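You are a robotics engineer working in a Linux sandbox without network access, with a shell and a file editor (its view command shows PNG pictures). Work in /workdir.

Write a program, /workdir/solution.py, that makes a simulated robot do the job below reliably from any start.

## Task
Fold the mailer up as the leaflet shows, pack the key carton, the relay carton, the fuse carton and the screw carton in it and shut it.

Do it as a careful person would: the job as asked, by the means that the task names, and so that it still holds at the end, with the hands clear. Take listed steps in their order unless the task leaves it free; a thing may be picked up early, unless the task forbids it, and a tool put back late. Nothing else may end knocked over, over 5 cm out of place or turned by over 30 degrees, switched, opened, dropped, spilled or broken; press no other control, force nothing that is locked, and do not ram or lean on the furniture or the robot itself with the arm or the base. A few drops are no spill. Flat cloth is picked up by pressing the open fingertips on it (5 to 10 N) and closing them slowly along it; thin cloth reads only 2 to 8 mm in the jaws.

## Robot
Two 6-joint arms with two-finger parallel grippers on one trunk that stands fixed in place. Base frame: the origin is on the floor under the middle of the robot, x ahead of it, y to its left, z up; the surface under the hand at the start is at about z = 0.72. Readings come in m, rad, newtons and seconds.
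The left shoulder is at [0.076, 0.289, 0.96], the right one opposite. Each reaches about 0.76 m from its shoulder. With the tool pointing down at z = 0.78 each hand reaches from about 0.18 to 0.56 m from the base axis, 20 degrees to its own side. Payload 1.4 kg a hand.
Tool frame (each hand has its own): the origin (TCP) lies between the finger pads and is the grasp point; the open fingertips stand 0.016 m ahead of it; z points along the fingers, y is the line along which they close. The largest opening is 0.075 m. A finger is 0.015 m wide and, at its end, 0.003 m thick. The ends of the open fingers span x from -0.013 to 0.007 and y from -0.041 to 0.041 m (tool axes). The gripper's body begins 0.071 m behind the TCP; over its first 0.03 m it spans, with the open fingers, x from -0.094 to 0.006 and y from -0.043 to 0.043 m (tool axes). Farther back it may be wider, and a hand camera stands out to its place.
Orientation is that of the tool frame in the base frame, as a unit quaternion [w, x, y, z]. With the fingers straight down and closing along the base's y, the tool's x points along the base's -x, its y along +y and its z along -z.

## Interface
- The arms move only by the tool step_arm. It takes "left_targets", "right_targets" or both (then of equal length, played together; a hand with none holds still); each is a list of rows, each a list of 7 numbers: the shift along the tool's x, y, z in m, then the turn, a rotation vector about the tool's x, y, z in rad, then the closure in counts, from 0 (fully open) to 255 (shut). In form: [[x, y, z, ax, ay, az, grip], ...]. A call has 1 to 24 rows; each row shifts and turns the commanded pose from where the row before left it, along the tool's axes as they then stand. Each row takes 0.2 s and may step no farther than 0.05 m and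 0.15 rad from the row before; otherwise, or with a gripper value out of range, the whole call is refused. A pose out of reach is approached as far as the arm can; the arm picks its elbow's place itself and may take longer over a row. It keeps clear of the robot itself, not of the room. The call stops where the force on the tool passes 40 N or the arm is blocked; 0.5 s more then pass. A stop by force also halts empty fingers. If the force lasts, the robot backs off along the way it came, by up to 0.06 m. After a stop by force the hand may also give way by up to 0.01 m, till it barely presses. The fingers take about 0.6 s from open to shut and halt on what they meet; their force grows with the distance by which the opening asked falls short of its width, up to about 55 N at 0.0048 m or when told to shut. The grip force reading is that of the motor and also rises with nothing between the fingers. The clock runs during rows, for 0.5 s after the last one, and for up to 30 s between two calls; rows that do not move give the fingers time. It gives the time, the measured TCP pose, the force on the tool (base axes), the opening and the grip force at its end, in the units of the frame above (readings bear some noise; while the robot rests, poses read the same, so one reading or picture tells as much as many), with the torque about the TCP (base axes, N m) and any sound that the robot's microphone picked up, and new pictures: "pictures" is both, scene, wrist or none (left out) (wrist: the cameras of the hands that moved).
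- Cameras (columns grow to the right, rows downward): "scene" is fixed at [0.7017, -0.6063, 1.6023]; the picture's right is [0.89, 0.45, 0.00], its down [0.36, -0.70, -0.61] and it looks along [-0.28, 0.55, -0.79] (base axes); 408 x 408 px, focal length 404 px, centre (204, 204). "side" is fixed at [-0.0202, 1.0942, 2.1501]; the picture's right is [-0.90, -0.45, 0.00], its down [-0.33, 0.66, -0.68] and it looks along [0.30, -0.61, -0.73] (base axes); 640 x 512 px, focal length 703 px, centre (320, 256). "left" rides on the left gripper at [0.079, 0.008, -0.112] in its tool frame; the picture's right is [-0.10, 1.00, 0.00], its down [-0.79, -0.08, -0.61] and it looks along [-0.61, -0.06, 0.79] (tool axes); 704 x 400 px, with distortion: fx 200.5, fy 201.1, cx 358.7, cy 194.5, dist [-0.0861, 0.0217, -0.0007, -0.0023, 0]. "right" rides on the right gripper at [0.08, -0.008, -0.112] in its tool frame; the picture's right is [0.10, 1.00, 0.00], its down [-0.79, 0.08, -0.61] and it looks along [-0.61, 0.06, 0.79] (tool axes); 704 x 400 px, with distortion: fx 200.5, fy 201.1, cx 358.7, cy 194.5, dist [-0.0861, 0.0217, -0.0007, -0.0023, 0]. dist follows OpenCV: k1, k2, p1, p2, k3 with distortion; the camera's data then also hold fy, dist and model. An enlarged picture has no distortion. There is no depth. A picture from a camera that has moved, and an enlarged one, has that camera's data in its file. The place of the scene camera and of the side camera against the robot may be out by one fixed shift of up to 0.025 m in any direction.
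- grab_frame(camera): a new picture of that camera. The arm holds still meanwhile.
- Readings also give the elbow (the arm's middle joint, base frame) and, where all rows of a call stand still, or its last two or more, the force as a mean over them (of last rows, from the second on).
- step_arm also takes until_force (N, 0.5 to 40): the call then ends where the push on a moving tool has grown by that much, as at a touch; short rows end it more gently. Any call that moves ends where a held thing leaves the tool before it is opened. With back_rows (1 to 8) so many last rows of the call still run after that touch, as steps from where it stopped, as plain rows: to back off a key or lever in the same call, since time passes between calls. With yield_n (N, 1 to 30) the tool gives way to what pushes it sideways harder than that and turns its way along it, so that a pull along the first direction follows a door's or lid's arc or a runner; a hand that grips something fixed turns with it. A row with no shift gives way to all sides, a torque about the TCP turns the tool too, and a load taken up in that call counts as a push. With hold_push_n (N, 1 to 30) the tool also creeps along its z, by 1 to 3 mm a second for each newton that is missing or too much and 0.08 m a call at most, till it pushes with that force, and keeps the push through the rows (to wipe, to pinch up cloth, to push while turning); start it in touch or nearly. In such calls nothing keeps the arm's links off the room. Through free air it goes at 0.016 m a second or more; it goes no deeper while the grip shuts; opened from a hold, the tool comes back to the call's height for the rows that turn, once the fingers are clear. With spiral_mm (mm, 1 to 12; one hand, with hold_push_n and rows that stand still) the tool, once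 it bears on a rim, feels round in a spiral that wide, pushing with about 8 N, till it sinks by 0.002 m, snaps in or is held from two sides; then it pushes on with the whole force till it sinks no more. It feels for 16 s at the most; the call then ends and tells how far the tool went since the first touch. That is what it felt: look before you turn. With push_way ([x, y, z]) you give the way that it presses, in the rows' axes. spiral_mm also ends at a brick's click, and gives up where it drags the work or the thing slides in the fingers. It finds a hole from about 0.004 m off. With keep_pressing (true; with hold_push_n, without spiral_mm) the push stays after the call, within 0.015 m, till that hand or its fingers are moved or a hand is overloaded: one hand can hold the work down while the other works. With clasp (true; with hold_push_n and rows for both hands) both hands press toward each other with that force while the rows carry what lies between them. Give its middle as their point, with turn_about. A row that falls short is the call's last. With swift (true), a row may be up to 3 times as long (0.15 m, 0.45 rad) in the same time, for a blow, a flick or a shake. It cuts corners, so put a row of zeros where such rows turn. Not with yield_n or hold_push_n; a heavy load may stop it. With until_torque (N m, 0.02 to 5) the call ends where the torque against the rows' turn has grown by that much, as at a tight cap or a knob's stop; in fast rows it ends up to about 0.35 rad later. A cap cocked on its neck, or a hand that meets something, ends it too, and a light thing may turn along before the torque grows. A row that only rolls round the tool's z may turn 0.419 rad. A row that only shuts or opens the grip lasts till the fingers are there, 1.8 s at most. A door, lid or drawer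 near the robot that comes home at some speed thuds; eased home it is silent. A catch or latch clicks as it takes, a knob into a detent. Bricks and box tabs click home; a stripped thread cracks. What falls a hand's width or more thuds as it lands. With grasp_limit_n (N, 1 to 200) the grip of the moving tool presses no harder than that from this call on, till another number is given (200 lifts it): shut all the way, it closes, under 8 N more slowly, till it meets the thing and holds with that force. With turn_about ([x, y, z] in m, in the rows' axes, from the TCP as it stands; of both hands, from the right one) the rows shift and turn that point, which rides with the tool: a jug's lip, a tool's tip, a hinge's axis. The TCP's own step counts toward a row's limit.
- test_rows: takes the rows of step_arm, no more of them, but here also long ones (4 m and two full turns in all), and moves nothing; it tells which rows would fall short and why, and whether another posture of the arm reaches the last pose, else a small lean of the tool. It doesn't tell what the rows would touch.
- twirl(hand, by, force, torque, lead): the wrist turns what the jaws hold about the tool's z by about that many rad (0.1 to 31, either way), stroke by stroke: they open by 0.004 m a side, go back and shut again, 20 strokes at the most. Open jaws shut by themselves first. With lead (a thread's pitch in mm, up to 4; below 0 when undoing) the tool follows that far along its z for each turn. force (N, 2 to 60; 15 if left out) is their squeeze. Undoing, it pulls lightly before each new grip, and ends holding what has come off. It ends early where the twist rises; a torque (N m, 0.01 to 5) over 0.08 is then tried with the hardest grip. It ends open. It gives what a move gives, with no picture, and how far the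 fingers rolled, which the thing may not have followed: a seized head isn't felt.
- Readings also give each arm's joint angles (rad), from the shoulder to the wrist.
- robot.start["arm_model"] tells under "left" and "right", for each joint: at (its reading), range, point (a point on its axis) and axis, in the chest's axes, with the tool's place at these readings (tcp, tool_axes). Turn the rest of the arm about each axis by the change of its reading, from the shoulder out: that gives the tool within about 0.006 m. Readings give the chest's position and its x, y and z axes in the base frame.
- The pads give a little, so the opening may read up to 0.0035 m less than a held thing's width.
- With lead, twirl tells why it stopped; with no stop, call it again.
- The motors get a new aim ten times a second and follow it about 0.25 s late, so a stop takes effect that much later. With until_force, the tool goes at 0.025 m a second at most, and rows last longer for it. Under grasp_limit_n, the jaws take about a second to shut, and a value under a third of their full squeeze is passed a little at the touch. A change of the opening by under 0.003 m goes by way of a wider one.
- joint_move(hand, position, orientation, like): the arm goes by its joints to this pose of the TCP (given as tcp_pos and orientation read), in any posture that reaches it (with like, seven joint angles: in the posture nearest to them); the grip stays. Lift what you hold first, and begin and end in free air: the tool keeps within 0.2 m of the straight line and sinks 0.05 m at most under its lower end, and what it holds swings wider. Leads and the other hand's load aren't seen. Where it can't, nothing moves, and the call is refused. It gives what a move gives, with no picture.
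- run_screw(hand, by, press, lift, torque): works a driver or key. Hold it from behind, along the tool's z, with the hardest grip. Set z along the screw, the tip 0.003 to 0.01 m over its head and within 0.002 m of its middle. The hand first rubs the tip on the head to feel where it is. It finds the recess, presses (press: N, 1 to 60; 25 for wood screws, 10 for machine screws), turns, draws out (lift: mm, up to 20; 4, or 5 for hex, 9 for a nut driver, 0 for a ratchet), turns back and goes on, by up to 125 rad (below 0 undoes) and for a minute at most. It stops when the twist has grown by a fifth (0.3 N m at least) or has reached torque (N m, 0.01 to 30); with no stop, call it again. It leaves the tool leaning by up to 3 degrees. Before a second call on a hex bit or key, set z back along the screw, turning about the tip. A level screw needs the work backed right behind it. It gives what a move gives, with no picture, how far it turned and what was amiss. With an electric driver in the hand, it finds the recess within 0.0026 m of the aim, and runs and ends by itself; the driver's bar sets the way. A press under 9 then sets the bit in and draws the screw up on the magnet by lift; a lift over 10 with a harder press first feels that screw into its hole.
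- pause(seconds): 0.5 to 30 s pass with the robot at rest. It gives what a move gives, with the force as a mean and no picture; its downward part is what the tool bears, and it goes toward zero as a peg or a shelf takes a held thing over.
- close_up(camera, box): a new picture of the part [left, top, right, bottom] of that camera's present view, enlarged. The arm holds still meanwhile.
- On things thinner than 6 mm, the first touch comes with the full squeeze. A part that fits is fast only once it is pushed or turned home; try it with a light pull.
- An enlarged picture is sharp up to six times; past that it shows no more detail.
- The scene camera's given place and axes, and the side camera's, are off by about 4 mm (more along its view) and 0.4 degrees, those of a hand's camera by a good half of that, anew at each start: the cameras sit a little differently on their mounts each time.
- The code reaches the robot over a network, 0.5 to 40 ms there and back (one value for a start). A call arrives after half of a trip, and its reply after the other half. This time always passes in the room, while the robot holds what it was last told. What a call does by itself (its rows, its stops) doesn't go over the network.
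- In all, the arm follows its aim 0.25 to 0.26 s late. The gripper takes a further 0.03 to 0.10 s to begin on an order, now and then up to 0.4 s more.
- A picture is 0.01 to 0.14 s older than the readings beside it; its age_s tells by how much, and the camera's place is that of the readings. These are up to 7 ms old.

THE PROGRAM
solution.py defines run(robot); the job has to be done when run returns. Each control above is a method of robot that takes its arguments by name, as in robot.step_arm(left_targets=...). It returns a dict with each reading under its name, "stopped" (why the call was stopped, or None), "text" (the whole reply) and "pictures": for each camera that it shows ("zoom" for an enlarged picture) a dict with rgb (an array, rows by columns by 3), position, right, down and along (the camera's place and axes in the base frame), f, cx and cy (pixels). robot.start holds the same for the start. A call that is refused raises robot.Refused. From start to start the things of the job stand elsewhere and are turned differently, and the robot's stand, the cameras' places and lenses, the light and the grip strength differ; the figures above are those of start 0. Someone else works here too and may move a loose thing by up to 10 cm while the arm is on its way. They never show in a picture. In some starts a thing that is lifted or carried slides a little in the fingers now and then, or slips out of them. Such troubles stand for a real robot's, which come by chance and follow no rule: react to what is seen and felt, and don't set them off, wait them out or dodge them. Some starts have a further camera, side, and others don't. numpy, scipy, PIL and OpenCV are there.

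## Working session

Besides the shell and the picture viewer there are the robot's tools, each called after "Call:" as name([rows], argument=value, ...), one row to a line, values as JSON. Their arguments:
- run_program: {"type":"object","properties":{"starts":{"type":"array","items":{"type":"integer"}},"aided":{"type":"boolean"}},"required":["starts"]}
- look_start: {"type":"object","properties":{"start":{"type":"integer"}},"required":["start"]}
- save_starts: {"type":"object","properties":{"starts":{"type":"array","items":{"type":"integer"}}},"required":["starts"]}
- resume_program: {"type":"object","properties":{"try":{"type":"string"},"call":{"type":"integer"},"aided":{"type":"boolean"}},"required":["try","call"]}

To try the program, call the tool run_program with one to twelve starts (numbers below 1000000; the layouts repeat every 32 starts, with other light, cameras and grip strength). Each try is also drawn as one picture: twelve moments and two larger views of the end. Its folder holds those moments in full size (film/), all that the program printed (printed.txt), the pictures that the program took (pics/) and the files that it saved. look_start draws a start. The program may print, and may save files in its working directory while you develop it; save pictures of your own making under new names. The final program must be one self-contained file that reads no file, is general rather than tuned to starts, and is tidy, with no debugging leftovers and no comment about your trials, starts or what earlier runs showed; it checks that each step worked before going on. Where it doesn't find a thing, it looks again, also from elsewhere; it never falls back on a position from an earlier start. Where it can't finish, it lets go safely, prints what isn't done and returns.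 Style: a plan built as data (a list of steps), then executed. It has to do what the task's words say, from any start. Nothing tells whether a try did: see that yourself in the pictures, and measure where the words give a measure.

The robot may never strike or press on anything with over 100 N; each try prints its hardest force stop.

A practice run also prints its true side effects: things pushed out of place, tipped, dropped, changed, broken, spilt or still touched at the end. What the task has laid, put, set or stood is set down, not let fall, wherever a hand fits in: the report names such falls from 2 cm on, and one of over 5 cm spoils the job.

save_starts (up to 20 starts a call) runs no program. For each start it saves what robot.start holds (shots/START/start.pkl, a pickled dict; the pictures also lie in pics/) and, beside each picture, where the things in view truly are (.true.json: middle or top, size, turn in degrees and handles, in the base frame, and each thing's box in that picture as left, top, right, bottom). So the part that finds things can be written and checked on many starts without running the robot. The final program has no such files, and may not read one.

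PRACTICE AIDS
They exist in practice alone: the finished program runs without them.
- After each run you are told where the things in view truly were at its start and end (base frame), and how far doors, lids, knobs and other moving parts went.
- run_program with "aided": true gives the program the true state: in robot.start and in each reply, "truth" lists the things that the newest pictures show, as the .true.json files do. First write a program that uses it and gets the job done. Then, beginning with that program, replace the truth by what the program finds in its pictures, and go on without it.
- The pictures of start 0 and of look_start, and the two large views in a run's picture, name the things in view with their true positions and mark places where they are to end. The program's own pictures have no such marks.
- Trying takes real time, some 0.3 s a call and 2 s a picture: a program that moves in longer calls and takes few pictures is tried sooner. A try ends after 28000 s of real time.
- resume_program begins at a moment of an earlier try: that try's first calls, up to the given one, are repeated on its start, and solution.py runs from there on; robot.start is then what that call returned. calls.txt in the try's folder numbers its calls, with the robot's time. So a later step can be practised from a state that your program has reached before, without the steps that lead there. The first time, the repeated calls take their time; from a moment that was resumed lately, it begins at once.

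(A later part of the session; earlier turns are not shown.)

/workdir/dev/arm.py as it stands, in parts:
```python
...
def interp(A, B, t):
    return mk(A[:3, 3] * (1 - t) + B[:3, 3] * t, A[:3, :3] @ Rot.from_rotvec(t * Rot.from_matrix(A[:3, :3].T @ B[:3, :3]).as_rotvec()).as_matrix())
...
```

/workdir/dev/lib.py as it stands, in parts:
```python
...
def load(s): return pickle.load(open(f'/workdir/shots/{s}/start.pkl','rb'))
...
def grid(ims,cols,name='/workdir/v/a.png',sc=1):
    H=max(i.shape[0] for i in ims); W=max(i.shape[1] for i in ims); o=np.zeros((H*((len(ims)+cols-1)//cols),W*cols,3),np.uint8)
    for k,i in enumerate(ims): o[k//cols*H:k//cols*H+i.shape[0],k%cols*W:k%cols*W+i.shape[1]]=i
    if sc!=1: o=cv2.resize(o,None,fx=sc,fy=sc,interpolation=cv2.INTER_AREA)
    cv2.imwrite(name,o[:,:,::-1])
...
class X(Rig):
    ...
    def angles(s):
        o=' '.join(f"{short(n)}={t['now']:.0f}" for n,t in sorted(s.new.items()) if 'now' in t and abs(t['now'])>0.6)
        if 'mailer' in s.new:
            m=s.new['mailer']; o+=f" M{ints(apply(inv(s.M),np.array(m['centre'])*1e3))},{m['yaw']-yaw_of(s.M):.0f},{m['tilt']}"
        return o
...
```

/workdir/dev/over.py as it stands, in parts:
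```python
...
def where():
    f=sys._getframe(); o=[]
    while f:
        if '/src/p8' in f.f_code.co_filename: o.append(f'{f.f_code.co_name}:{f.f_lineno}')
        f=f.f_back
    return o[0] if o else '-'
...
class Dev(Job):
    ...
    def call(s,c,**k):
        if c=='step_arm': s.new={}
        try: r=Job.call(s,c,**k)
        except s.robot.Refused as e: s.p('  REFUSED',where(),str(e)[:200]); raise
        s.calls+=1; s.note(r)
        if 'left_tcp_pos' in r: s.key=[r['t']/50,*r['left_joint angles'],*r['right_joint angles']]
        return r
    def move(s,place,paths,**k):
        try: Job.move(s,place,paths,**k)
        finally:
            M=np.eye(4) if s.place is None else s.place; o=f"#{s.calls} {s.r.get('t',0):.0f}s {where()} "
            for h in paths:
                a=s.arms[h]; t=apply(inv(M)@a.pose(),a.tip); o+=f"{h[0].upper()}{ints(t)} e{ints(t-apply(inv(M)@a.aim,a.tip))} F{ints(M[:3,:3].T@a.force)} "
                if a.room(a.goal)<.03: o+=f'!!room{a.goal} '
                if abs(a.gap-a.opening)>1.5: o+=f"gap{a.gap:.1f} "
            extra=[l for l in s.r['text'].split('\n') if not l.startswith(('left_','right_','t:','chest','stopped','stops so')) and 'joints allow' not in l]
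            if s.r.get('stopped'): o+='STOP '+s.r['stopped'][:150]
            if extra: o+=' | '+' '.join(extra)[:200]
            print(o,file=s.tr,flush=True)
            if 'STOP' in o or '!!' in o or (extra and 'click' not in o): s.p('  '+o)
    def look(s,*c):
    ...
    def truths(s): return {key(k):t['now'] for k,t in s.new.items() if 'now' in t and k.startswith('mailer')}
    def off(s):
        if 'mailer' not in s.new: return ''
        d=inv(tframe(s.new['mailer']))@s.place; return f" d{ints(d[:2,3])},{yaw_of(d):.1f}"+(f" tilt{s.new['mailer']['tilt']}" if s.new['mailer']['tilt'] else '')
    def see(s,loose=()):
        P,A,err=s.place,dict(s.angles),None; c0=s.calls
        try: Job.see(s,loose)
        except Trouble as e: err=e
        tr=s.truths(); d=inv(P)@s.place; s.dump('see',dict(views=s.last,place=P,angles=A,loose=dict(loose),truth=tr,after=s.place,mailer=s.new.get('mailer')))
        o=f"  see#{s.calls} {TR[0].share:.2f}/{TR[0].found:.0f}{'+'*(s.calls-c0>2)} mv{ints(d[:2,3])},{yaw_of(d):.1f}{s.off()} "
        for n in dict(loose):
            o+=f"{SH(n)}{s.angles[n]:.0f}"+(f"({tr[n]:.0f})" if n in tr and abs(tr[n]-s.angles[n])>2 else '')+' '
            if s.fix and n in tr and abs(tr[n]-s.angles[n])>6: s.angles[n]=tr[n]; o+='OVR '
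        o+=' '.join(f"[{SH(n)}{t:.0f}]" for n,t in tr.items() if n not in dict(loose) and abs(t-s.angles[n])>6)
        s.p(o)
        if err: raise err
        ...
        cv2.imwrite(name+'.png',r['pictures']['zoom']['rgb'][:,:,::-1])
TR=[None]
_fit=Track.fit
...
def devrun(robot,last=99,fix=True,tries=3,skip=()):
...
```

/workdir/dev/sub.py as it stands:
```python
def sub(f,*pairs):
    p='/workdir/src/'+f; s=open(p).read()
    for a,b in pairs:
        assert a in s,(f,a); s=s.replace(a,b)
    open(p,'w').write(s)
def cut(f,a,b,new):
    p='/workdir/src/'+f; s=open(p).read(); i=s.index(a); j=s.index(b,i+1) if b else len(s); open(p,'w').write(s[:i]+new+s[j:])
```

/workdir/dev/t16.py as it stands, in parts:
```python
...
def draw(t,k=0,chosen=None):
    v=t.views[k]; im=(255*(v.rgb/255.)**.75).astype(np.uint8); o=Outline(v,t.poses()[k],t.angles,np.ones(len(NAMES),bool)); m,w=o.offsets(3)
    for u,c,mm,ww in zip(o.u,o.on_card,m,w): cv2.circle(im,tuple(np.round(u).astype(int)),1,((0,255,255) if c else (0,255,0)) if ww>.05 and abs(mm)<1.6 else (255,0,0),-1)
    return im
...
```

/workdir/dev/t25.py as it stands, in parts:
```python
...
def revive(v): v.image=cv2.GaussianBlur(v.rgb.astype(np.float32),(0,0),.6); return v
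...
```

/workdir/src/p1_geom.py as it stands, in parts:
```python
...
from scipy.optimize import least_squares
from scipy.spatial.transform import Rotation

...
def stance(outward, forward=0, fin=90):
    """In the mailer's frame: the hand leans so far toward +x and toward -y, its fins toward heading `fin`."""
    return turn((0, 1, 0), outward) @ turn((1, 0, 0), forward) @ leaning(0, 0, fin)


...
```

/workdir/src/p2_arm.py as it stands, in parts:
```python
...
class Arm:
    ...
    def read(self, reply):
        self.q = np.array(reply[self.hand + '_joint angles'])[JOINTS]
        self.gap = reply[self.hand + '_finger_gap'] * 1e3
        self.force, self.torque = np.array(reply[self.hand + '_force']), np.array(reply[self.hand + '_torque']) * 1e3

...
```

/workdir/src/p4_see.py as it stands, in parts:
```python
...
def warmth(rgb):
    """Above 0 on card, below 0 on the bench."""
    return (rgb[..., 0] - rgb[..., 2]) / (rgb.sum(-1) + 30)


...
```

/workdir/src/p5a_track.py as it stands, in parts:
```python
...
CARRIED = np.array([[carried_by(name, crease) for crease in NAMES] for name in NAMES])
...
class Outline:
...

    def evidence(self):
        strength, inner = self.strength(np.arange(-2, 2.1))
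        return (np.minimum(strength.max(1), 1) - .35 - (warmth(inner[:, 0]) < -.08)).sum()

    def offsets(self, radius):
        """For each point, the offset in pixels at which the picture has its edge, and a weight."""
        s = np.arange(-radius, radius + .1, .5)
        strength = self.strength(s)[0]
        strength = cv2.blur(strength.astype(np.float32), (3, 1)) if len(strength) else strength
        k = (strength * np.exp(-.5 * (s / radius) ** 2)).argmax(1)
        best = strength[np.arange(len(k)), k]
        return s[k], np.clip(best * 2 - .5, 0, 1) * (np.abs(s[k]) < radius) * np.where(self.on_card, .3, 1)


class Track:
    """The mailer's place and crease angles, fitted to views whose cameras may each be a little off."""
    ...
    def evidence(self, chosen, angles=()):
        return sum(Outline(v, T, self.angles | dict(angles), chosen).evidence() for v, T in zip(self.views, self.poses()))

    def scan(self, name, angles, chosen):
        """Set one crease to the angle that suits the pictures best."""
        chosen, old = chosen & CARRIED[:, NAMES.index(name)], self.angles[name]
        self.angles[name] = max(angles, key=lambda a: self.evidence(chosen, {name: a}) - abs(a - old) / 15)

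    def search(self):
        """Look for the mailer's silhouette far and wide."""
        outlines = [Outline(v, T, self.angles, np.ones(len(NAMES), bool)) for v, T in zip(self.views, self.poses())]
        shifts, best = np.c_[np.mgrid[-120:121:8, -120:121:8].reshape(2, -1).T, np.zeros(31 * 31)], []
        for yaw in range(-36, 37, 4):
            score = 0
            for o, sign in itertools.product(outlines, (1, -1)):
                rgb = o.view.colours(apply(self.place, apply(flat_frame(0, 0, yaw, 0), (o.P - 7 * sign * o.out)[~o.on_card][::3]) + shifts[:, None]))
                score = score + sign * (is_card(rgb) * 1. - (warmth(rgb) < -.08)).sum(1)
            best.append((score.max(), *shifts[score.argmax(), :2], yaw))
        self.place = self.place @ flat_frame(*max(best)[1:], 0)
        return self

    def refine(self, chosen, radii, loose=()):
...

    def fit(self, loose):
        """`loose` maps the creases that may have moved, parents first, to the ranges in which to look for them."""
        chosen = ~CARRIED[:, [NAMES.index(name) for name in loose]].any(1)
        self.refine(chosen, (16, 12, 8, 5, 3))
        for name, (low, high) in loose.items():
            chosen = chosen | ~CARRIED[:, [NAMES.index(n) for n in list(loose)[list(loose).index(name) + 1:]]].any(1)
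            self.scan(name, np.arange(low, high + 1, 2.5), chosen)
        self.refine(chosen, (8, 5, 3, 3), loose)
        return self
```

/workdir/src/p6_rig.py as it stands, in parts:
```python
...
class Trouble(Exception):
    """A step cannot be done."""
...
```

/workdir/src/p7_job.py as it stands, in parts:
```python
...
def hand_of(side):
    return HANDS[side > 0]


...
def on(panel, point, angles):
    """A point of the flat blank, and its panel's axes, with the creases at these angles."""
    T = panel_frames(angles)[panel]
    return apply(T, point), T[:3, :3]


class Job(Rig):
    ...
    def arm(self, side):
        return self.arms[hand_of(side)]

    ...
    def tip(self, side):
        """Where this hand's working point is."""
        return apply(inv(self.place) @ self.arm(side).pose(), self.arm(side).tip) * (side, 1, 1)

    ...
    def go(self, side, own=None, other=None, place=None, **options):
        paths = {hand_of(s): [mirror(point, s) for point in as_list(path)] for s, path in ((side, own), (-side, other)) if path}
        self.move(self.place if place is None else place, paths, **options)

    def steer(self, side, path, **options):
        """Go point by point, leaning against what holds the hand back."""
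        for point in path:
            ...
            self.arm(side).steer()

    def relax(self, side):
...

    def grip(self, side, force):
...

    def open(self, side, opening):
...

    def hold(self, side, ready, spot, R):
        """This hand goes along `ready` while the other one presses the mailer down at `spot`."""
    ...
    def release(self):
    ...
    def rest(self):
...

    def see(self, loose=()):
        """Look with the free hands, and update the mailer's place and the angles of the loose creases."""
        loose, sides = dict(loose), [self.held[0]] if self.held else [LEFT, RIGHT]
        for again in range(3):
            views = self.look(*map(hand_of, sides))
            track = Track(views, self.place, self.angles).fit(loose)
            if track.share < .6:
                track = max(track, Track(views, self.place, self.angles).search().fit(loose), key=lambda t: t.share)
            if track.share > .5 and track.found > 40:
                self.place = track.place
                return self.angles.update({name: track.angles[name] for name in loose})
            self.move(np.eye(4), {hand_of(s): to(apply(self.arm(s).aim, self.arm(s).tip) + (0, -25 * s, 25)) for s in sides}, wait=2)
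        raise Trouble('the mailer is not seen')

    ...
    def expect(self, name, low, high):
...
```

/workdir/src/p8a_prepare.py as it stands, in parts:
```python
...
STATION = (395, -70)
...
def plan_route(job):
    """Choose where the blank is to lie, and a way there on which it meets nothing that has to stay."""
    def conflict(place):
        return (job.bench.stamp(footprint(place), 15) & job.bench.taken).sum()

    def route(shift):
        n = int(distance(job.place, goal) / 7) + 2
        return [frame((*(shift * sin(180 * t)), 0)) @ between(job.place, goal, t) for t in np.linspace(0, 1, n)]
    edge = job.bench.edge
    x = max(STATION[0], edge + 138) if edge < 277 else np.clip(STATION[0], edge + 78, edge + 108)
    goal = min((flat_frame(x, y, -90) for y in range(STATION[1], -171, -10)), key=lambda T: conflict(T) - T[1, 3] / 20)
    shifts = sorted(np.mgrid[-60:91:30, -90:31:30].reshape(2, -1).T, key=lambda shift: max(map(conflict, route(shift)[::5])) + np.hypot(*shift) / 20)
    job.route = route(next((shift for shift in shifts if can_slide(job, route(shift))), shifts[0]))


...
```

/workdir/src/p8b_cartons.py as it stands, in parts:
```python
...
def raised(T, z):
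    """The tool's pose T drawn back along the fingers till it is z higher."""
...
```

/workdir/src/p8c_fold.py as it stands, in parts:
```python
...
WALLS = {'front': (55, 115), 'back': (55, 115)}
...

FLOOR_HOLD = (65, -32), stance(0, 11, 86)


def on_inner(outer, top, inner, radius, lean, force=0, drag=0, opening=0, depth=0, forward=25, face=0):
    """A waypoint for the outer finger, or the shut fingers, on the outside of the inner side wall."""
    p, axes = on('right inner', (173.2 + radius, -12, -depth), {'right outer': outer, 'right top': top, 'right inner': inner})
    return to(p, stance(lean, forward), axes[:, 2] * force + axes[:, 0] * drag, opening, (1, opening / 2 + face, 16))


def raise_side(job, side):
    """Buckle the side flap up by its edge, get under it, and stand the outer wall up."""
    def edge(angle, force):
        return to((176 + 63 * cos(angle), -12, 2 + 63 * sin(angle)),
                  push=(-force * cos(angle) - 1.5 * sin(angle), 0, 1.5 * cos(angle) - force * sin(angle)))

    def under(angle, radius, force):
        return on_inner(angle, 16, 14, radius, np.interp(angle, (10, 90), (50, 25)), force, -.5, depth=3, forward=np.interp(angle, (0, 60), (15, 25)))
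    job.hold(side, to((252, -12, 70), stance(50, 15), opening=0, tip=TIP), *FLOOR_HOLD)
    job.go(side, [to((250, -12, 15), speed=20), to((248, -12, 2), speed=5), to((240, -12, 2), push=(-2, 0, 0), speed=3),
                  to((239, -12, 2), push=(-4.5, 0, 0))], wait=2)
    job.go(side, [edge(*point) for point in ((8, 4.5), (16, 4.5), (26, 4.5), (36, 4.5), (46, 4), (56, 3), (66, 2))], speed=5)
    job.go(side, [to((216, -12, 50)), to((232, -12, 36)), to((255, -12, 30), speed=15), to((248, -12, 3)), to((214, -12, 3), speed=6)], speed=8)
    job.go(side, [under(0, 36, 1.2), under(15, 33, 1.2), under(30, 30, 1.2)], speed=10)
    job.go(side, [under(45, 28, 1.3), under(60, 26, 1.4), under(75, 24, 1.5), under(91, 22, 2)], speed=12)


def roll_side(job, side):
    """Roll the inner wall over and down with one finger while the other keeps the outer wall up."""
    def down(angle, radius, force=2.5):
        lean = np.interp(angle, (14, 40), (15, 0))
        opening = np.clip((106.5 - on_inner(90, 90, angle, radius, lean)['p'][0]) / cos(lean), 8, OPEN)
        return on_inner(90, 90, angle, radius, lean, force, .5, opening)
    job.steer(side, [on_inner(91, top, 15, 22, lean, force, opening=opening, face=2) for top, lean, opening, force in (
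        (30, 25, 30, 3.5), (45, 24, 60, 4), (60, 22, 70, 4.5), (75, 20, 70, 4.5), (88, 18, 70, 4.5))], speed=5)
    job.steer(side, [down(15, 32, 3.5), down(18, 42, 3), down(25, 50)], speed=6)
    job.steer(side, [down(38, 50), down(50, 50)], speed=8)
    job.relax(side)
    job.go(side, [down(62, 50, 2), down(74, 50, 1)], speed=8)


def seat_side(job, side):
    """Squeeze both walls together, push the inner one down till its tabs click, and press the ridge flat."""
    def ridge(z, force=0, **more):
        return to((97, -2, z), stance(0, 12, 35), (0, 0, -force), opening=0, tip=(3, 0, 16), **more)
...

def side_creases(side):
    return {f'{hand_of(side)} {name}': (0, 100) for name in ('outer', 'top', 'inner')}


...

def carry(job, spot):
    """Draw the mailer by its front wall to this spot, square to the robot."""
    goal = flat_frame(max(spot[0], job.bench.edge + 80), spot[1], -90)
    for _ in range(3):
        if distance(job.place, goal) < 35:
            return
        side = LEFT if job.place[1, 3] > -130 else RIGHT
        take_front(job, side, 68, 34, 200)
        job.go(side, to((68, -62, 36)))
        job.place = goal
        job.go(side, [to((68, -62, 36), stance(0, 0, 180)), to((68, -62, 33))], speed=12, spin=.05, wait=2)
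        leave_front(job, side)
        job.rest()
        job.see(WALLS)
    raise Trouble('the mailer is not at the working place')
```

```bash
cd /workdir/dev; cat t16.py t17.py t18.py t25.py sub.py; ls ../runs/07[5-6]*/see*.pk | wc -l; cat lib.py | head -40
```

```text
from lib import *
def key(n):
    n=n[7:]; return {'front wall':'front','back wall':'back','tuck flap':'tuck'}.get(n) or n.replace(' wall top',' top').replace(' wall','').replace('lid wing','wing')
def draw(t,k=0,chosen=None):
    v=t.views[k]; im=(255*(v.rgb/255.)**.75).astype(np.uint8); o=Outline(v,t.poses()[k],t.angles,np.ones(len(NAMES),bool)); m,w=o.offsets(3)
    for u,c,mm,ww in zip(o.u,o.on_card,m,w): cv2.circle(im,tuple(np.round(u).astype(int)),1,((0,255,255) if c else (0,255,0)) if ww>.05 and abs(mm)<1.6 else (255,0,0),-1)
    return im
if __name__=='__main__':
    ims=[]
    for f in sorted(glob.glob('/workdir/runs/*/*.view'))[::3]:
        v,M,th,_=pickle.load(open(f,'rb')); tr={key(k):t['now'] for k,t in th.items() if 'now' in t}
        t0=time.time(); t=Track([v],M,dict.fromkeys(NAMES[1:],0.)|tr).fit({'front':(-5,120),'right inner':(-10,90)})
        print(f[14:],round(time.time()-t0,1),t.found,round(t.share,2),np.round(untwist(inv(M)@t.place)[[0,1,5]]*(1,1,57),1),{k:(round(tr[k]),round(a)) for k,a in t.angles.items() if k in tr and abs(a-tr[k])>2}); ims.append(draw(t))
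    grid(ims[:9],3,sc=.8)
from lib import *
import multiprocessing as mp
cv2.setNumThreads(1)
def f(s):
    st=load(s); th=truth(s); o=''; t0=time.time()
    for n in CARTONS:
        for c in ('left' if n in('key','relay') else 'right','scene'):
            d,T=sight_carton(View(st['pictures'][c]),n,np.array([420,300 if n in('key','relay') else -300]),280)
            t=th.get(n+' carton'); e=np.linalg.norm(T[:2,3]-np.array(t['centre'][:2])*1e3)
            o+=f" {n[0]}{c[0]}{d*100:.0f}"+'!!'*int(e>70)
    return f'{s} {o} {time.time()-t0:.1f}s'
print('\n'.join(mp.Pool(2).map(f,range(32))))
from lib import *
ims=[]
for n in CARTONS:
    k=0
    for s in range(32):
        for c in ('left','right'):
            for t in json.load(open(f'/workdir/shots/{s}/pics/000_{c}.true.json'))['things']:
                if t['name']==n+' carton' and 'box' in t and 0<t['box'][0] and t['box'][2]<704 and 0<t['box'][1] and t['box'][3]<400 and k<10 and (c=='left')==(n in('key','relay')):
                    b=t['box']; cx,cy=(b[0]+b[2])//2,(b[1]+b[3])//2; im=np.pad(load(s)['pictures'][c]['rgb'],((60,60),(60,60),(0,0)))
                    h=40 if n=='key' else 26
                    q=cv2.resize(im[cy+60-h:cy+60+h,cx+60-h:cx+60+h],(156,156),interpolation=cv2.INTER_NEAREST); cv2.putText(q,str(s),(2,12),0,.45,(255,255,0)); ims.append(q); k+=1
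    ims+=[np.zeros((156,156,3),np.uint8)]*(10-k)
grid(ims,10)
from lib import *
def revive(v): v.image=cv2.GaussianBlur(v.rgb.astype(np.float32),(0,0),.6); return v
if __name__=='__main__':
    ims=[]
    for f in sys.argv[1:]:
        d=pickle.load(open(f,'rb')); v=revive(d['views'][0]); sc,T=sight_carton(v,d['name'],d['T'][:3,3],(d['a'] or [130])[0],d['T'][2,3]); im=v.rgb.copy()
        for F,c in((d['T'],(255,0,0)),(T,(0,255,0))):
            cv2.polylines(im,[v.project(apply(inv(v.pose),rectangle(F,*CARTONS[d['name']][:2])+(0,0,CARTONS[d['name']][2]))).astype(np.int32)],True,c,1)
        cv2.putText(im,f'{f[-12:]} {sc:.2f}',(3,24),0,.9,(255,255,0),2); ims.append(im)
    grid(ims,3,sc=.55)
def sub(f,*pairs):
    p='/workdir/src/'+f; s=open(p).read()
    for a,b in pairs:
        assert a in s,(f,a); s=s.replace(a,b)
    open(p,'w').write(s)
def cut(f,a,b,new):
    p='/workdir/src/'+f; s=open(p).read(); i=s.index(a); j=s.index(b,i+1) if b else len(s); open(p,'w').write(s[:i]+new+s[j:])
69
import sys,glob,pickle,time,json
for _f in sorted(glob.glob('/workdir/src/p*.py')): exec(compile(open(_f).read(),_f,'exec'),globals())
np.set_printoptions(precision=2, suppress=True, linewidth=200)
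def load(s): return pickle.load(open(f'/workdir/shots/{s}/start.pkl','rb'))
def truth(s):
    th={}
    for f in glob.glob(f'/workdir/shots/{s}/pics/*.true.json'):
        for t in json.load(open(f))['things']: th[t['name']]=t
    return th
def grid(ims,cols,name='/workdir/v/a.png',sc=1):
    H=max(i.shape[0] for i in ims); W=max(i.shape[1] for i in ims); o=np.zeros((H*((len(ims)+cols-1)//cols),W*cols,3),np.uint8)
    for k,i in enumerate(ims): o[k//cols*H:k//cols*H+i.shape[0],k%cols*W:k%cols*W+i.shape[1]]=i
    if sc!=1: o=cv2.resize(o,None,fx=sc,fy=sc,interpolation=cv2.INTER_AREA)
    cv2.imwrite(name,o[:,:,::-1])
def short(n):
    S={'mailer front wall':'F','mailer back wall':'B','mailer lid':'lid','mailer tuck flap':'tuck'}
    return S.get(n) or ''.join(w[0] for w in n.split()[1:])
def ints(v): return '['+','.join(str(int(round(x))) for x in v)+']'
class X(Rig):
    flat=NAMES; ang={}
    def __init__(s,robot,state=None):
        s.full=open('full.txt','w'); s.out=open('log.txt','w'); s.robot=robot
        if state:
            s.__dict__.update(pickle.load(open(state,'rb'))); return
        s.calls=0; s.th={}; s.new={}; Rig.__init__(s,robot); s.note(robot.start)
        s.cams={k:View(v) for k,v in robot.start['pictures'].items() if k not in HANDS}
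        s.start=[n for n in range(32) if np.abs(np.array(truth(n)['mailer']['centre'])-s.th['mailer']['centre']).max()<.0015][0] if s.th else None
    def p(s,*a): print(*a,file=s.out,flush=True)
    def note(s,r):
        s.full.write(r['text']+'\n\n'); s.full.flush(); s.r=r
        if r.get('truth'): s.new={t['name']:t for t in r['truth']}; s.th.update(s.new)
    def call(s,c,**k):
        s.calls+=1; r=Rig.call(s,c,**k); s.note(r); return r
    def save(s,name=None):
        for c in s.cams.values(): c.rgb=c.image=None
        pickle.dump({k:v for k,v in s.__dict__.items() if k not in('full','out','robot','r')},open(f'c{s.calls}.st','wb'))
    def calib(s):
        st=s.robot.start; V=[View(p,s.arms.get(n)) for n,p in st['pictures'].items()]; M,_=find_blank(V); sights=[]
        def add(V,M):
            for v in V:
```

```bash
cd /workdir/dev; cat > e2.py <<'EOF'
from sub import *
cut('p5a_track.py','    def scan(self','    def search','''    def scan(self, guesses, chosen):
        """Take the guess at some crease angles that suits the pictures best."""
        self.angles.update(max(guesses, key=lambda guess: self.evidence(chosen, guess) - sum(abs(a - self.angles[name]) for name, a in guess.items()) / 15))

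''')
cut('p5a_track.py','    def fit(self',None,'''    def fit(self, loose):
        """`loose` are lists of guesses at the creases that may have moved, parents first."""
        def without(later):
            return ~CARRIED[:, [NAMES.index(name) for name in creases_in(later)]].any(1)
        self.refine(without(loose), (16, 12, 8, 5, 3))
        for i, guesses in enumerate(loose):
            self.scan(guesses, without(loose[i + 1:]))
        self.refine(without([]), (8, 5, 3, 3), creases_in(loose))
        return self


def span(name, low, high):
    return [[{name: angle} for angle in np.arange(low, high + 1, 2.5)]]


def creases_in(loose):
    return list(dict.fromkeys(name for guesses in loose for name in guesses[0]))


def flap_creases(hand):
    return [f'{hand} {name}' for name in ('outer', 'top', 'inner')]


def flap_shapes(hand, outers=range(0, 96, 6), bends=range(0, 91, 6)):
    return [[dict(zip(flap_creases(hand), (outer, bend, bend))) for outer in outers for bend in bends]]
''')
EOF
python3 e2.py
cat > t27.py <<'EOF'
from lib import *
from t25 import revive
from t16 import draw
import multiprocessing as mp
cv2.setNumThreads(1)
def SH(n): return {'front':'F','back':'B','lid':'lid','tuck':'tuck'}.get(n) or ''.join(w[0] for w in n.split())
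def conv(L):
    if not isinstance(L,dict): return L
    o=[]
    for n,r in L.items():
        if n.endswith('outer'): o+=flap_shapes(n.split()[0])
        elif not n.endswith(('top','inner')): o+=span(n,*r)
    return o
def run(f):
    d=pickle.load(open(f,'rb')); L=conv(d['loose']); t0=time.time()
    t=Track([revive(v) for v in d['views']],d['place'],d['angles']).fit(L); return d,L,t,time.time()-t0
def f1(f):
    d,L,t,dt=run(f); tr=d['truth']
    bad={n for n in creases_in(L) if n in tr and abs(tr[n]-t.angles[n])>4}
    if bad or dt>4 or t.share<.6: return f"{f[14:-3]} {dt:.1f}s {t.share:.2f} "+' '.join(f"{SH(n)}{t.angles[n]:.0f}({tr[n]:.0f})" for n in bad)
if __name__=='__main__':
    F=sorted(sum((glob.glob(f'/workdir/runs/{a}*/see*.pk') for a in sys.argv[1:]),[]))
    R=mp.Pool(2).map(f1,F); print(len(F)); print('\n'.join(r for r in R if r))
EOF
time python3 t27.py 075 076
```

```text
69
075_start33/see076 0.1s 0.19 
075_start33/see182 0.8s 0.30 
076_start38/see071 0.1s 0.57 
076_start38/see144 0.4s 0.72 rfe-0(91)
076_start38/see190 1.6s 0.74 ri12(16) rt12(6)
076_start38/see223 1.9s 0.68 ri61(75) rt60(34)
076_start38/see231 1.8s 0.68 ro64(50) ri85(75) rt88(34)
076_start38/see245 1.7s 0.68 ri60(74) rt60(34)
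076_start48/see131 0.5s 0.72 rfe-0(91)
076_start48/see191 1.9s 0.75 ri9(2) rt10(18)
076_start48/see205 1.8s 0.74 ri11(3) rt11(18)
076_start60/see156 0.4s 0.79 rfe-1(91)
076_start60/see260 2.0s 0.73 ri77(92) rt70(87)
real	0m29.950s
user	0m50.451s
sys	0m0.345s
```

```bash
cd /workdir/dev; cat > t28.py <<'EOF'
from t27 import *
ims=[]
for a in sys.argv[1:]:
    f,k=a.split(':'); d,L,t,dt=run('/workdir/runs/'+f+'.pk'); ims.append(draw(t,int(k)))
    t.angles.update(d['truth']); t.refine(np.ones(len(NAMES),bool),(5,3,3)); ims.append(draw(t,int(k)))
grid(ims,2)
EOF
python3 t28.py 076_start60/see156:0 076_start38/see231:1
```

```text
(no output)
```

View /workdir/v/a.png

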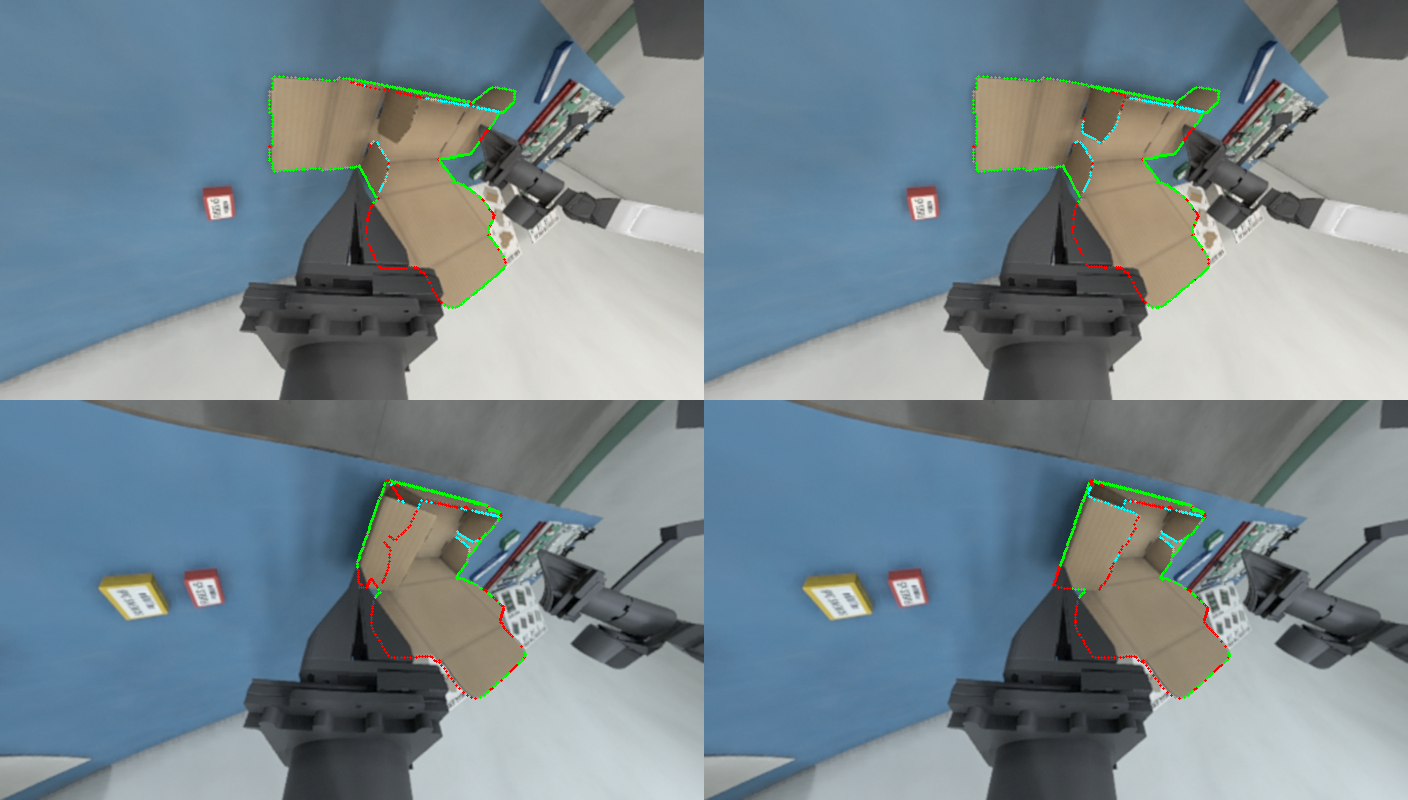

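```bash
cd /workdir/dev; cat > e2.py <<'EOF'
from sub import *
cut('p5a_track.py','    def evidence(self):','    def offsets','''    def evidence(self):
        """How well the edges suit the picture; edges that coincide in it count once."""
        strength, inner = self.strength(np.arange(-2, 2.1))
        score = np.minimum(strength.max(1) * (1 + self.on_card), 1) - np.where(self.on_card, .2, .35) - (warmth(inner[:, 0]) < -.08)
        crowd = np.exp(-cdist(self.u, self.u, 'sqeuclidean') / 18).sum(1)
        return (score / crowd).sum()

''')
sub('p1_geom.py',('from scipy.spatial.transform','from scipy.spatial.distance import cdist\nfrom scipy.spatial.transform'))
sub('p5a_track.py',('guess.items()) / 15','guess.items()) / 50'))
EOF
python3 e2.py; time python3 t27.py 075 076
```

```text
69
075_start33/see076 0.1s 0.19 
075_start33/see182 1.6s 0.37 
076_start38/see071 0.1s 0.57 
076_start38/see190 3.2s 0.74 rt12(6) ri12(16)
076_start38/see223 4.4s 0.68 rt55(34) ri56(75)
076_start38/see231 4.4s 0.69 rt57(34) ri56(75)
076_start38/see245 4.1s 0.68 rt56(34) ri55(74)
076_start48/see177 4.2s 0.74 
076_start48/see191 4.2s 0.75 rt10(18) ri9(2)
076_start48/see205 4.1s 0.74 rt11(18) ri11(3)
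076_start60/see219 4.5s 0.73 
076_start60/see260 4.4s 0.73 rt70(87) ri77(92)
076_start60/see290 4.4s 0.74 
076_start60/see329 4.2s 0.72 
076_start60/see367 4.1s 0.72 
076_start60/see375 4.0s 0.72 
real	1m4.750s
user	1m45.277s
sys	0m0.454s
```

```bash
cd /workdir/dev; grep -h "leant" ../runs/07*/trace.txt | grep -v '^>>' | cut -c1-200; grep -n "job.see(\|ears_of\|WALLS\|LID" ../src/*.py | cut -c1-190
```

```text
#261 546s raise_side:200 L[-251,-15,67] e[1,-3,-3] F[0,0,0] R[65,-30,3] e[0,2,1] F[0,0,25]  | the right forearm leant on something, up to 8 N
../src/p8a_prepare.py:148:    job.see()
../src/p8a_prepare.py:159:    job.see()
../src/p8c_fold.py:6:WALLS = {'front': (55, 115), 'back': (55, 115)}
../src/p8c_fold.py:9:def ears_of(wall, low=-70, high=30):
../src/p8c_fold.py:63:    job.see({'front': (0, 130)} | ears_of('front'))
../src/p8c_fold.py:86:        job.see({'back': (0, 70)} | ears_of('back'))
../src/p8c_fold.py:108:    job.see({'back': (20, 120)} | ears_of('back'))
../src/p8c_fold.py:133:    job.see(WALLS | {name: (-60, 130)})
../src/p8c_fold.py:160:    job.see(WALLS)
../src/p8c_fold.py:179:    job.see(WALLS)
../src/p8c_fold.py:262:    job.see(WALLS | {outer: (30, 100)})
../src/p8c_fold.py:281:        job.see(WALLS)
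../src/p8d_shut.py:39:    job.see({'lid': (-20, 25), name: (0, 130)})
../src/p8d_shut.py:106:    job.see({'lid': (0, 95)})
../src/p9_plan.py:7:LID = {'back': (60, 115), 'lid': (-20, 95), 'left wing': (0, 140), 'right wing': (0, 140), 'tuck': (0, 120)}
../src/p9_plan.py:13:    Step('fold the front wall up', fold_front, (), {'front': (0, 130)} | ears_of('front'), back=1),
../src/p9_plan.py:15:    Step('fold the back wall up', fold_back, (), {'back': (0, 120)} | ears_of('back'), back=1),
../src/p9_plan.py:16:    Step('bring the mailer within reach of both hands', carry, (STATION,), WALLS),
../src/p9_plan.py:17:    *[Step(f'fold the {hand_of(side)} {wall} ear in', fold_ear, (side, wall), WALLS | {f'{hand_of(side)} {wall} ear': (-60, 130)})
../src/p9_plan.py:19:    Step('square the front wall', square_front, (), WALLS),
../src/p9_plan.py:20:    Step('square the back wall', square_back, (), WALLS),
../src/p9_plan.py:22:    Step('bring the box in front of the robot', carry, (PACKING,), WALLS),
../src/p9_plan.py:24:    Step('fold the right wing', fold_wing, (RIGHT,), LID),
../src/p9_plan.py:25:    Step('fold the left wing and the tuck flap', fold_tuck, (), LID),
../src/p9_plan.py:26:    Step('swing the lid down', swing_lid, (), LID, back=1),
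../src/p9_plan.py:27:    Step('press the lid shut', press_lid, (), LID, back=2)]
```

```bash
cd /workdir/dev; cat > e2.py <<'EOF'
from sub import *
sub('p5a_track.py',('outers=range(0, 96, 6), bends=range(0, 91, 6)','outers=range(0, 92, 7), bends=range(0, 92, 7)'))
sub('p7_job.py',("loose, sides = dict(loose), [self.held[0]]","sides = [self.held[0]]"),("for name in loose})","for name in creases_in(loose)})"),("def see(self, loose=())","def see(self, loose=())"))
sub('p8c_fold.py',
("WALLS = {'front': (55, 115), 'back': (55, 115)}","WALLS = span('front', 55, 115) + span('back', 55, 115)\nFLOOR_HOLD = (65, -32), stance(0, 11, 86)"),
("FLOOR_HOLD = (65, -32), stance(0, 11, 86)\n\n\ndef on_inner","def on_inner"),
("""def ears_of(wall, low=-70, high=30):
    return {f'{hand} {wall} ear': (low, high) for hand in HANDS}""","""def with_ears(wall):
    return span(wall, 0, 125) + span(f'left {wall} ear', -70, 30) + span(f'right {wall} ear', -70, 30)"""),
("{'front': (0, 130)} | ears_of('front')","with_ears('front')"),("{'back': (0, 70)} | ears_of('back')","with_ears('back')"),("{'back': (20, 120)} | ears_of('back')","with_ears('back')"),
("    job.see(WALLS | {name: (-60, 130)})","    job.angles[name] = 90\n    job.see(WALLS + span(name, -60, 130))"))
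cut('p8c_fold.py','def on_inner','def carry','''def on_inner(outer, top, inner, radius, lean, force=0, drag=0, opening=0, depth=0, forward=25, face=0):
    """A waypoint for the shut fingers, or the one nearer to the box's middle, on the outside of the inner side wall."""
    p, axes = on('right inner', (173.2 + radius, -12, -depth), {'right outer': outer, 'right top': top, 'right inner': inner})
    return to(p, stance(lean, forward), axes[:, 2] * force + axes[:, 0] * drag, opening, (1, opening / 2 + face, 16))


def flap_angles(job, side):
    return [job.angles[name] for name in flap_creases(hand_of(side))]


def gapes(job, side):
    """Whether a finger fits under the side flap's edge."""
    return on_inner(*flap_angles(job, side), 60, 0)['p'][2] > 11


def buckle_side(job, side):
    """Catch the flat side flap's edge on a finger pad and bend the flap up, so that it stays raised."""
    def edge(angle, force):
        return to((171 + 65.5 * cos(angle), -32, 65.5 * sin(angle)), stance(8 + angle / 3),
                  (-force * cos(angle) - 2 * sin(angle), 0, 2 * cos(angle) - force * sin(angle)))
    job.hold(side, to((247, -32, 50), stance(8), opening=60, tip=(0, -30, 16)), *FLOOR_HOLD)
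    job.go(side, [to((247, -32, 10), speed=15), to((247, -32, 0), push=(0, 0, -2), speed=4), to(push=(0, 0, -3)),
                  to((237, -32, 0), push=(-2, 0, -3), speed=3), to(push=(-7, 0, -3))], wait=2)
    job.go(side, [edge(*point) for point in ((3, 7), (10, 6.5), (20, 5.5), (30, 5), (42, 4.5), (54, 3.5), (66, 2))], speed=5)
    job.go(side, [to((222, -32, 58)), to((262, -12, 45), stance(45, 15), speed=20), to(opening=0, tip=TIP)], speed=8, wait=2)
    job.see(flap_shapes(hand_of(side), range(0, 15, 3), range(0, 40, 3)))
    if not gapes(job, side):
        raise Trouble('the side flap stays flat')


def raise_side(job, side):
    """Get under the side flap, stand the outer wall up, and push the inner wall over till it lies level."""
    def under(angle, force=1.2, out=0, **more):
        point = on_inner(angle, top + 2, inner, np.interp(angle, (0, 90), (36, 22)), np.interp(angle, (10, 90), (50, 25)), force, -.5,
                         depth=3, forward=np.interp(angle, (0, 60), (15, 25)))
        return point | dict(p=np.maximum(point['p'] + (out, 0, -out / 2), (0, -99, 3)), **more)
    outer, top, inner = flap_angles(job, side)
    job.hold(side, to((262, -12, 45), stance(45, 15), opening=0, tip=TIP), *FLOOR_HOLD)
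    job.go(side, [under(outer, 0, 42, speed=12), under(outer, 0, 8, speed=6), under(outer)], speed=6)
    job.go(side, [under(angle, np.interp(angle, (30, 91), (1.2, 2))) for angle in (15, 30, 45, 60, 75, 91) if angle > outer], speed=12)
    job.steer(side, [on_inner(91, top, 15, 22, lean, force, opening=opening, face=2) for top, lean, opening, force in (
        (30, 25, 30, 3.5), (45, 24, 60, 4), (60, 22, 70, 4.5), (75, 20, 70, 4.5), (88, 18, 70, 4.5))], speed=5)
    job.steer(side, [rolling(15, 32, 3.5), rolling(18, 42, 3)], speed=6)


def stand_side(job, side):
    """Stand a side wall up again that has sprung back, and get the other finger over its inner wall."""
    def behind(angle, force=0, out=0):
        p, axes = on('right outer', (158, -12, -out), {'right outer': angle})
        return to(p, stance(min(115 - angle, 68), 15), axes[:, 2] * force, OPEN, (1, -OPEN / 2, 16))
    outer = flap_angles(job, side)[0]
    job.hold(side, [to((230, -12, 70), stance(50, 15), opening=OPEN, tip=(1, -OPEN / 2, 16)), behind(outer, out=25)], *FLOOR_HOLD)
    job.go(side, [behind(angle, 2.5) for angle in np.linspace(outer, 91, 5)], speed=8)
    job.go(side, to((106, -12, 56), stance(30, 25), (-2.5, 0, 0), 60, (1, -30, 16)), wait=2)
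    job.steer(side, [rolling(5, 48, 2), rolling(15, 50)], speed=6)


def rolling(angle, radius, force=2.5):
    """One finger presses the inner wall down while the other keeps the outer wall up."""
    lean = np.interp(angle, (14, 40), (15, 0))
    opening = np.clip((106.5 - on_inner(90, 90, angle, radius, lean)['p'][0]) / cos(lean), 8, OPEN)
    return on_inner(90, 90, angle, radius, lean, force, .5, opening)


def seat_side(job, side):
    """Roll the inner wall down, squeeze both walls together, push till the tabs click, and press the ridge flat."""
    def ridge(z, force=0, **more):
        return to((97, -2, z), stance(0, 12, 35), (0, 0, -force), opening=0, tip=(3, 0, 16), **more)
    clicks = job.clicks
    job.steer(side, [rolling(25, 50), rolling(38, 50), rolling(50, 50)], speed=7)
    job.relax(side)
    job.go(side, [rolling(62, 50, 2), rolling(74, 50, 1)], speed=8)
    job.go(side, to((93, -12, 14), stance(0, 25), (0, 0, -1), tip=TIP), wait=2)
    job.grip(side, 200)
    for _ in range(5):
        job.go(side, to((99, -12, 15)), wait=3)
        if job.arm(side).gap < 11:
            break
    if not 6.5 < job.arm(side).gap < 11:
        raise Trouble('the inner wall does not go home')
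    job.grip(side, 7)
    for force in (12, 15, 18, 21, 24):
        z = job.tip(side)[2]
        if job.clicks > clicks + 1 or z < 10:
            break
        job.go(side, to((99, -12, z - 2), push=(0, 0, -force)), wait=2)
    if job.clicks == clicks:
        raise Trouble('the tabs did not click')
    job.go(side, to((99, -12, job.tip(side)[2] + 1)))
    job.open(side, 35)
    job.go(side, [to((100, -25, 100), speed=20), to((130, -20, 120))])
    job.release()
    job.go(side, [to((110, -10, 110), stance(0, 15, 45), opening=0, tip=TIP), ridge(90), ridge(72, speed=8), ridge(67, 2, speed=3), ridge(66, 14)], wait=3)
    job.go(side, [ridge(67), ridge(110, speed=20)])


def fold_side(job, side):
    creases = flap_creases(hand_of(side))
    outer, top, inner = flap_angles(job, side)
    if outer < 82:
        if not gapes(job, side):
            buckle_side(job, side)
        (raise_side if top + inner < 66 else stand_side)(job, side)
        seat_side(job, side)
    job.angles.update(dict.fromkeys(creases, 90))
    job.rest()
    job.see(WALLS + span(creases[0], 30, 100))
    job.expect(creases[0], 82, 98)


''')
sub('p8d_shut.py',("{'lid': (-20, 25), name: (0, 130)}","span('lid', -20, 25) + span(name, 0, 130)"),("{'lid': (0, 95)}","span('lid', 0, 95)"))
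sub('p9_plan.py',("{'back': (60, 115), 'lid': (-20, 95), 'left wing': (0, 140), 'right wing': (0, 140), 'tuck': (0, 120)}","span('back', 60, 115) + span('lid', -20, 95) + span('left wing', 0, 140) + span('right wing', 0, 140) + span('tuck', 0, 120)"),
("{'front': (0, 130)} | ears_of('front')","with_ears('front')"),("{'back': (0, 70)}","with_ears('back')"),("{'back': (0, 120)} | ears_of('back')","with_ears('back')"),
("WALLS | {f'{hand_of(side)} {wall} ear': (-60, 130)}","WALLS + span(f'{hand_of(side)} {wall} ear', -60, 130)"),("side_creases(side)","flap_shapes(hand_of(side))"),(", {})",", [])"))
sub('p8a_prepare.py',("x = max(STATION[0], edge + 138) if edge < 277 else np.clip(STATION[0], edge + 78, edge + 108)","x = STATION[0] if edge < 257 else np.clip(STATION[0], edge + 66, edge + 88)"))
s=open('over.py').read()
s=s.replace("loose=dict(loose),truth","loose=loose,truth").replace("for n in dict(loose):","for n in creases_in(loose):").replace("n not in dict(loose)","n not in creases_in(loose)")
s=s.replace("""            print(o,file=s.tr,flush=True)
""","""            if where().split(':')[0] in SPY[0] and not s.r.get('stopped'):
                r0=s.r; s.call('grab_frame',camera='scene'); o+=' {'+' '.join(f'{SH(n)}{t:.0f}' for n,t in s.truths().items() if any(w in n for w in SPY[1]))+s.off()+'}'; s.r=r0
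            print(o,file=s.tr,flush=True)
""").replace("TR=[None]","TR=[None]; SPY=[(),()]")
open('over.py','w').write(s)
EOF
python3 e2.py; cat > ../solution.py <<'EOF'
import sys; sys.path.insert(0,'/workdir/dev')
from over import *
SPY[:]=[('buckle_side','raise_side','stand_side','seat_side'),('outer','top','inner')]
def run(robot): devrun(robot,last=18,tries=2)
EOF
python3 -c "import over"
```

```text
(no output)
```

Call:
resume_program(try="076_start60", call=188, aided=true)

```text
start 60: the program ran to its end; ended at 469 s after 34 calls; force stops 0; side effects: none; picture: runs/077_start60/film.png
truly, at the start (base frame, m): mailer middle [0.373, -0.12, 0.721], turned -91.0 degrees; key carton middle [0.305, 0.154, 0.728], turned -101.0 degrees; mailer inside top [0.377, -0.12, 0.723], turned -91.0 degrees; relay carton middle [0.5, 0.094, 0.73], turned -6.0 degrees; fuse carton middle [0.466, -0.332, 0.728], turned -17.0 degrees; screw carton middle [0.334, -0.416, 0.728], turned -169.0 degrees; mailer left front ear middle [0.283, 0.009, 0.721], turned to -0.0 degrees (shut 90.0, open 0.0); mailer right front ear middle [0.28, -0.246, 0.721], turned to -0.0 degrees (shut 90.0, open 0.0); mailer right outer wall middle [0.371, -0.255, 0.721], turned to 0.0 degrees (shut 90.0, open 0.0); mailer right wall top middle [0.371, -0.29, 0.721], turned to 0.0 degrees (shut 90.0, open 0.0); mailer left wall top middle [0.376, 0.05, 0.721], turned to 0.0 degrees (shut 90.0, open 0.0); mailer right inner wall middle [0.37, -0.324, 0.721], turned to 0.0 degrees (shut 90.0, open 0.0); mailer left outer wall middle [0.375, 0.015, 0.721], turned to 0.0 degrees (shut 90.0, open 0.0); mailer left inner wall middle [0.376, 0.084, 0.721], turned to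 0.0 degrees (shut 90.0, open 0.0); mailer front wall middle [0.28, -0.119, 0.721], turned to 0.0 degrees (shut 90.0, open 0.0); mailer right back ear middle [0.463, -0.249, 0.721], turned to 0.0 degrees (shut 90.0, open 0.0)
truly, at the end (base frame, m): mailer middle [0.391, -0.076, 0.721], turned -90.0 degrees; key carton middle [0.245, 0.26, 0.728], turned 46.0 degrees; mailer inside top [0.395, -0.076, 0.723], turned -90.0 degrees; relay carton middle [0.512, 0.263, 0.73], turned 136.0 degrees; fuse carton middle [0.484, -0.376, 0.728], turned 175.0 degrees; screw carton middle [0.28, -0.454, 0.728], turned -93.0 degrees; mailer right inner wall middle [0.39, -0.28, 0.729], turned to 0.1 degrees (shut 90.0, open 0.0); mailer right lid wing middle [0.458, -0.192, 0.845], turned to -1.4 degrees (shut 90.0, open 0.0); mailer left lid wing middle [0.459, 0.039, 0.845], turned to 0.0 degrees (shut 90.0, open 0.0); mailer right wall top middle [0.39, -0.246, 0.724], turned to 5.0 degrees (shut 90.0, open 0.0); mailer left inner wall middle [0.392, 0.128, 0.722], turned to 0.8 degrees (shut 90.0, open 0.0); mailer left wall top middle [0.391, 0.094, 0.722], turned to -0.1 degrees (shut 90.0, open 0.0); mailer left front ear middle [0.355, 0.024, 0.753], turned to 90.2 degrees (shut 90.0, open 0.0); mailer right front ear middle [0.355, -0.176, 0.753], turned to 90.6 degrees (shut 90.0, open 0.0); mailer right outer wall middle [0.39, -0.211, 0.723], turned to 2.1 degrees (shut 90.0, open 0.0); mailer left outer wall middle [0.391, 0.059, 0.722], turned to 0.1 degrees (shut 90.0, open 0.0)
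truly, parts that move: mailer left front ear turns from 90 (shut) to 0 (open) degrees: -0 at the start, -74.6 to 172 on the way, 90.2 at the end; mailer right front ear turns from 90 (shut) to 0 (open) degrees: -0 at the start, -74.6 to 172 on the way, 90.6 at the end; mailer right outer wall turns from 90 (shut) to 0 (open) degrees: 0 at the start, -1.2 to 16.7 on the way, 2.1 at the end; mailer right wall top turns from 90 (shut) to 0 (open) degrees: 0 at the start, -0.7 to 19.7 on the way, 5 at the end; mailer left wall top turns from 90 (shut) to 0 (open) degrees: 0 at the start, -1 to 0.6 on the way, -0.1 at the end; mailer right inner wall turns from 90 (shut) to 0 (open) degrees: 0 at the start, -0.1 to 13.4 on the way, 0.1 at the end; mailer left outer wall turns from 90 (shut) to 0 (open) degrees: 0 at the start, -1.2 to 2.8 on the way, 0.1 at the end; mailer left inner wall turns from 90 (shut) to 0 (open) degrees: 0 at the start, 0 to 1.3 on the way, 0.8 at the end
Could not fold the right side wall up and lock it: the side flap stays flat
Could not fold the right side wall up and lock it: the side flap stays flat
```

```bash
cd /workdir; cut -c1-170 runs/077_start60/trace.txt
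```

```text
>> resumed 076_start60/s188.key 0.0
== 17 fold the right side wall up and lock it
#189 418s buckle_side:205 R[247,-34,49] e[0,-2,-1] F[0,-1,1]  {ri1 lo0 rt-1 lt-0 ro0 d[0,-1],-0.7}
#191 422s buckle_side:206 R[239,-32,0] e[2,0,0] F[6,1,6]  {ri1 rt-1 lo0 ro0 lt-0 d[0,-1],-0.7}
#193 427s buckle_side:208 R[187,-34,61] e[-10,-2,1] F[0,0,-1]  {lo0 rt-0 ro0 ri-0 lt-0 d[0,-1],-0.7}
#195 430s buckle_side:209 R[242,-13,64] e[2,0,-2] F[0,1,0]  {lo0 ri-0 rt-0 lt-0 ro0 li1 d[0,-1],-0.7}
>>   see#197 0.64/289 mv[3,1],-0.1 d[3,1],-0.9 ro0 rt0 ri-1 
>> 17 fold_side(1,) #188-197 FAIL the side flap stays flat
>>     lfe90 F87 lbe88 B87  d[3,1],-0.9
#200 434s - L[-66,-36,3] e[-1,-5,1] F[-1,-2,7] R[240,-14,64] e[2,0,-2] F[0,0,0] 
#201 436s - L[-65,-39,73] e[0,-2,-3] F[-1,0,-2] R[258,-22,132] e[-1,0,0] F[0,0,-1] 
#202 437s - R[258,-21,132] e[0,0,0] F[0,0,0] L[-66,-40,126] e[0,-3,-4] F[-1,0,0] 
#203 439s - R[201,-28,120] e[0,-1,0] F[1,1,0] L[-202,-32,118] e[-2,1,-2] F[0,0,0] 
>>   see#205 0.73/635 mv[0,0],-0.2 d[3,1],-1.1 ro0 rt-0 ri-0 
== 17 fold the right side wall up and lock it
#206 448s buckle_side:205 R[246,-34,48] e[-1,-2,-2] F[0,1,0] L[-64,-34,4] e[1,-2,2] F[0,0,24]  {ri-0 lo0 rt-0 lt-0 ro0 d[3,1],-1.1}
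#208 451s buckle_side:206 R[239,-33,-1] e[2,-1,-1] F[7,-1,5]  {ri-0 rt-0 lo0 ro0 lt-0 d[3,1],-1.1}
#210 456s buckle_side:208 R[201,-31,59] e[3,1,-1] F[3,0,0]  {ri13 rt20 lo0 ro17 lt-0 d[3,1],-1.1}
#212 459s buckle_side:209 R[242,-12,64] e[1,1,-2] F[0,0,0]  {lo0 ri0 rt5 lt-0 ro2 li1 d[3,1],-1.1}
>>   see#214 0.64/291 mv[1,-1],0.3 d[4,0],-0.8 ro2 rt4 ri1 
>> 17 fold_side(1,) #205-214 FAIL the side flap stays flat
>>     lfe90 F87 lbe88 rt5 B87 ro2  d[4,0],-0.8
#217 463s - L[-67,-36,3] e[-1,-5,1] F[0,1,4] R[241,-13,64] e[1,1,-2] F[0,0,0] 
#218 465s - L[-65,-39,74] e[1,-2,-3] F[0,0,-1] R[259,-21,131] e[-1,0,-1] F[1,1,-1] 
#219 466s - R[259,-21,131] e[-1,0,-1] F[0,0,0] L[-65,-39,127] e[1,-2,-3] F[-1,-2,0] 
#220 468s - R[199,-27,119] e[-1,0,-1] F[1,0,0] L[-198,-32,121] e[1,1,1] F[0,1,0] 
>>   see#222 0.72/638 mv[-1,1],-0.3 d[3,1],-1.2 ro2 rt3 ri2(0) 
>> END 2 222
```

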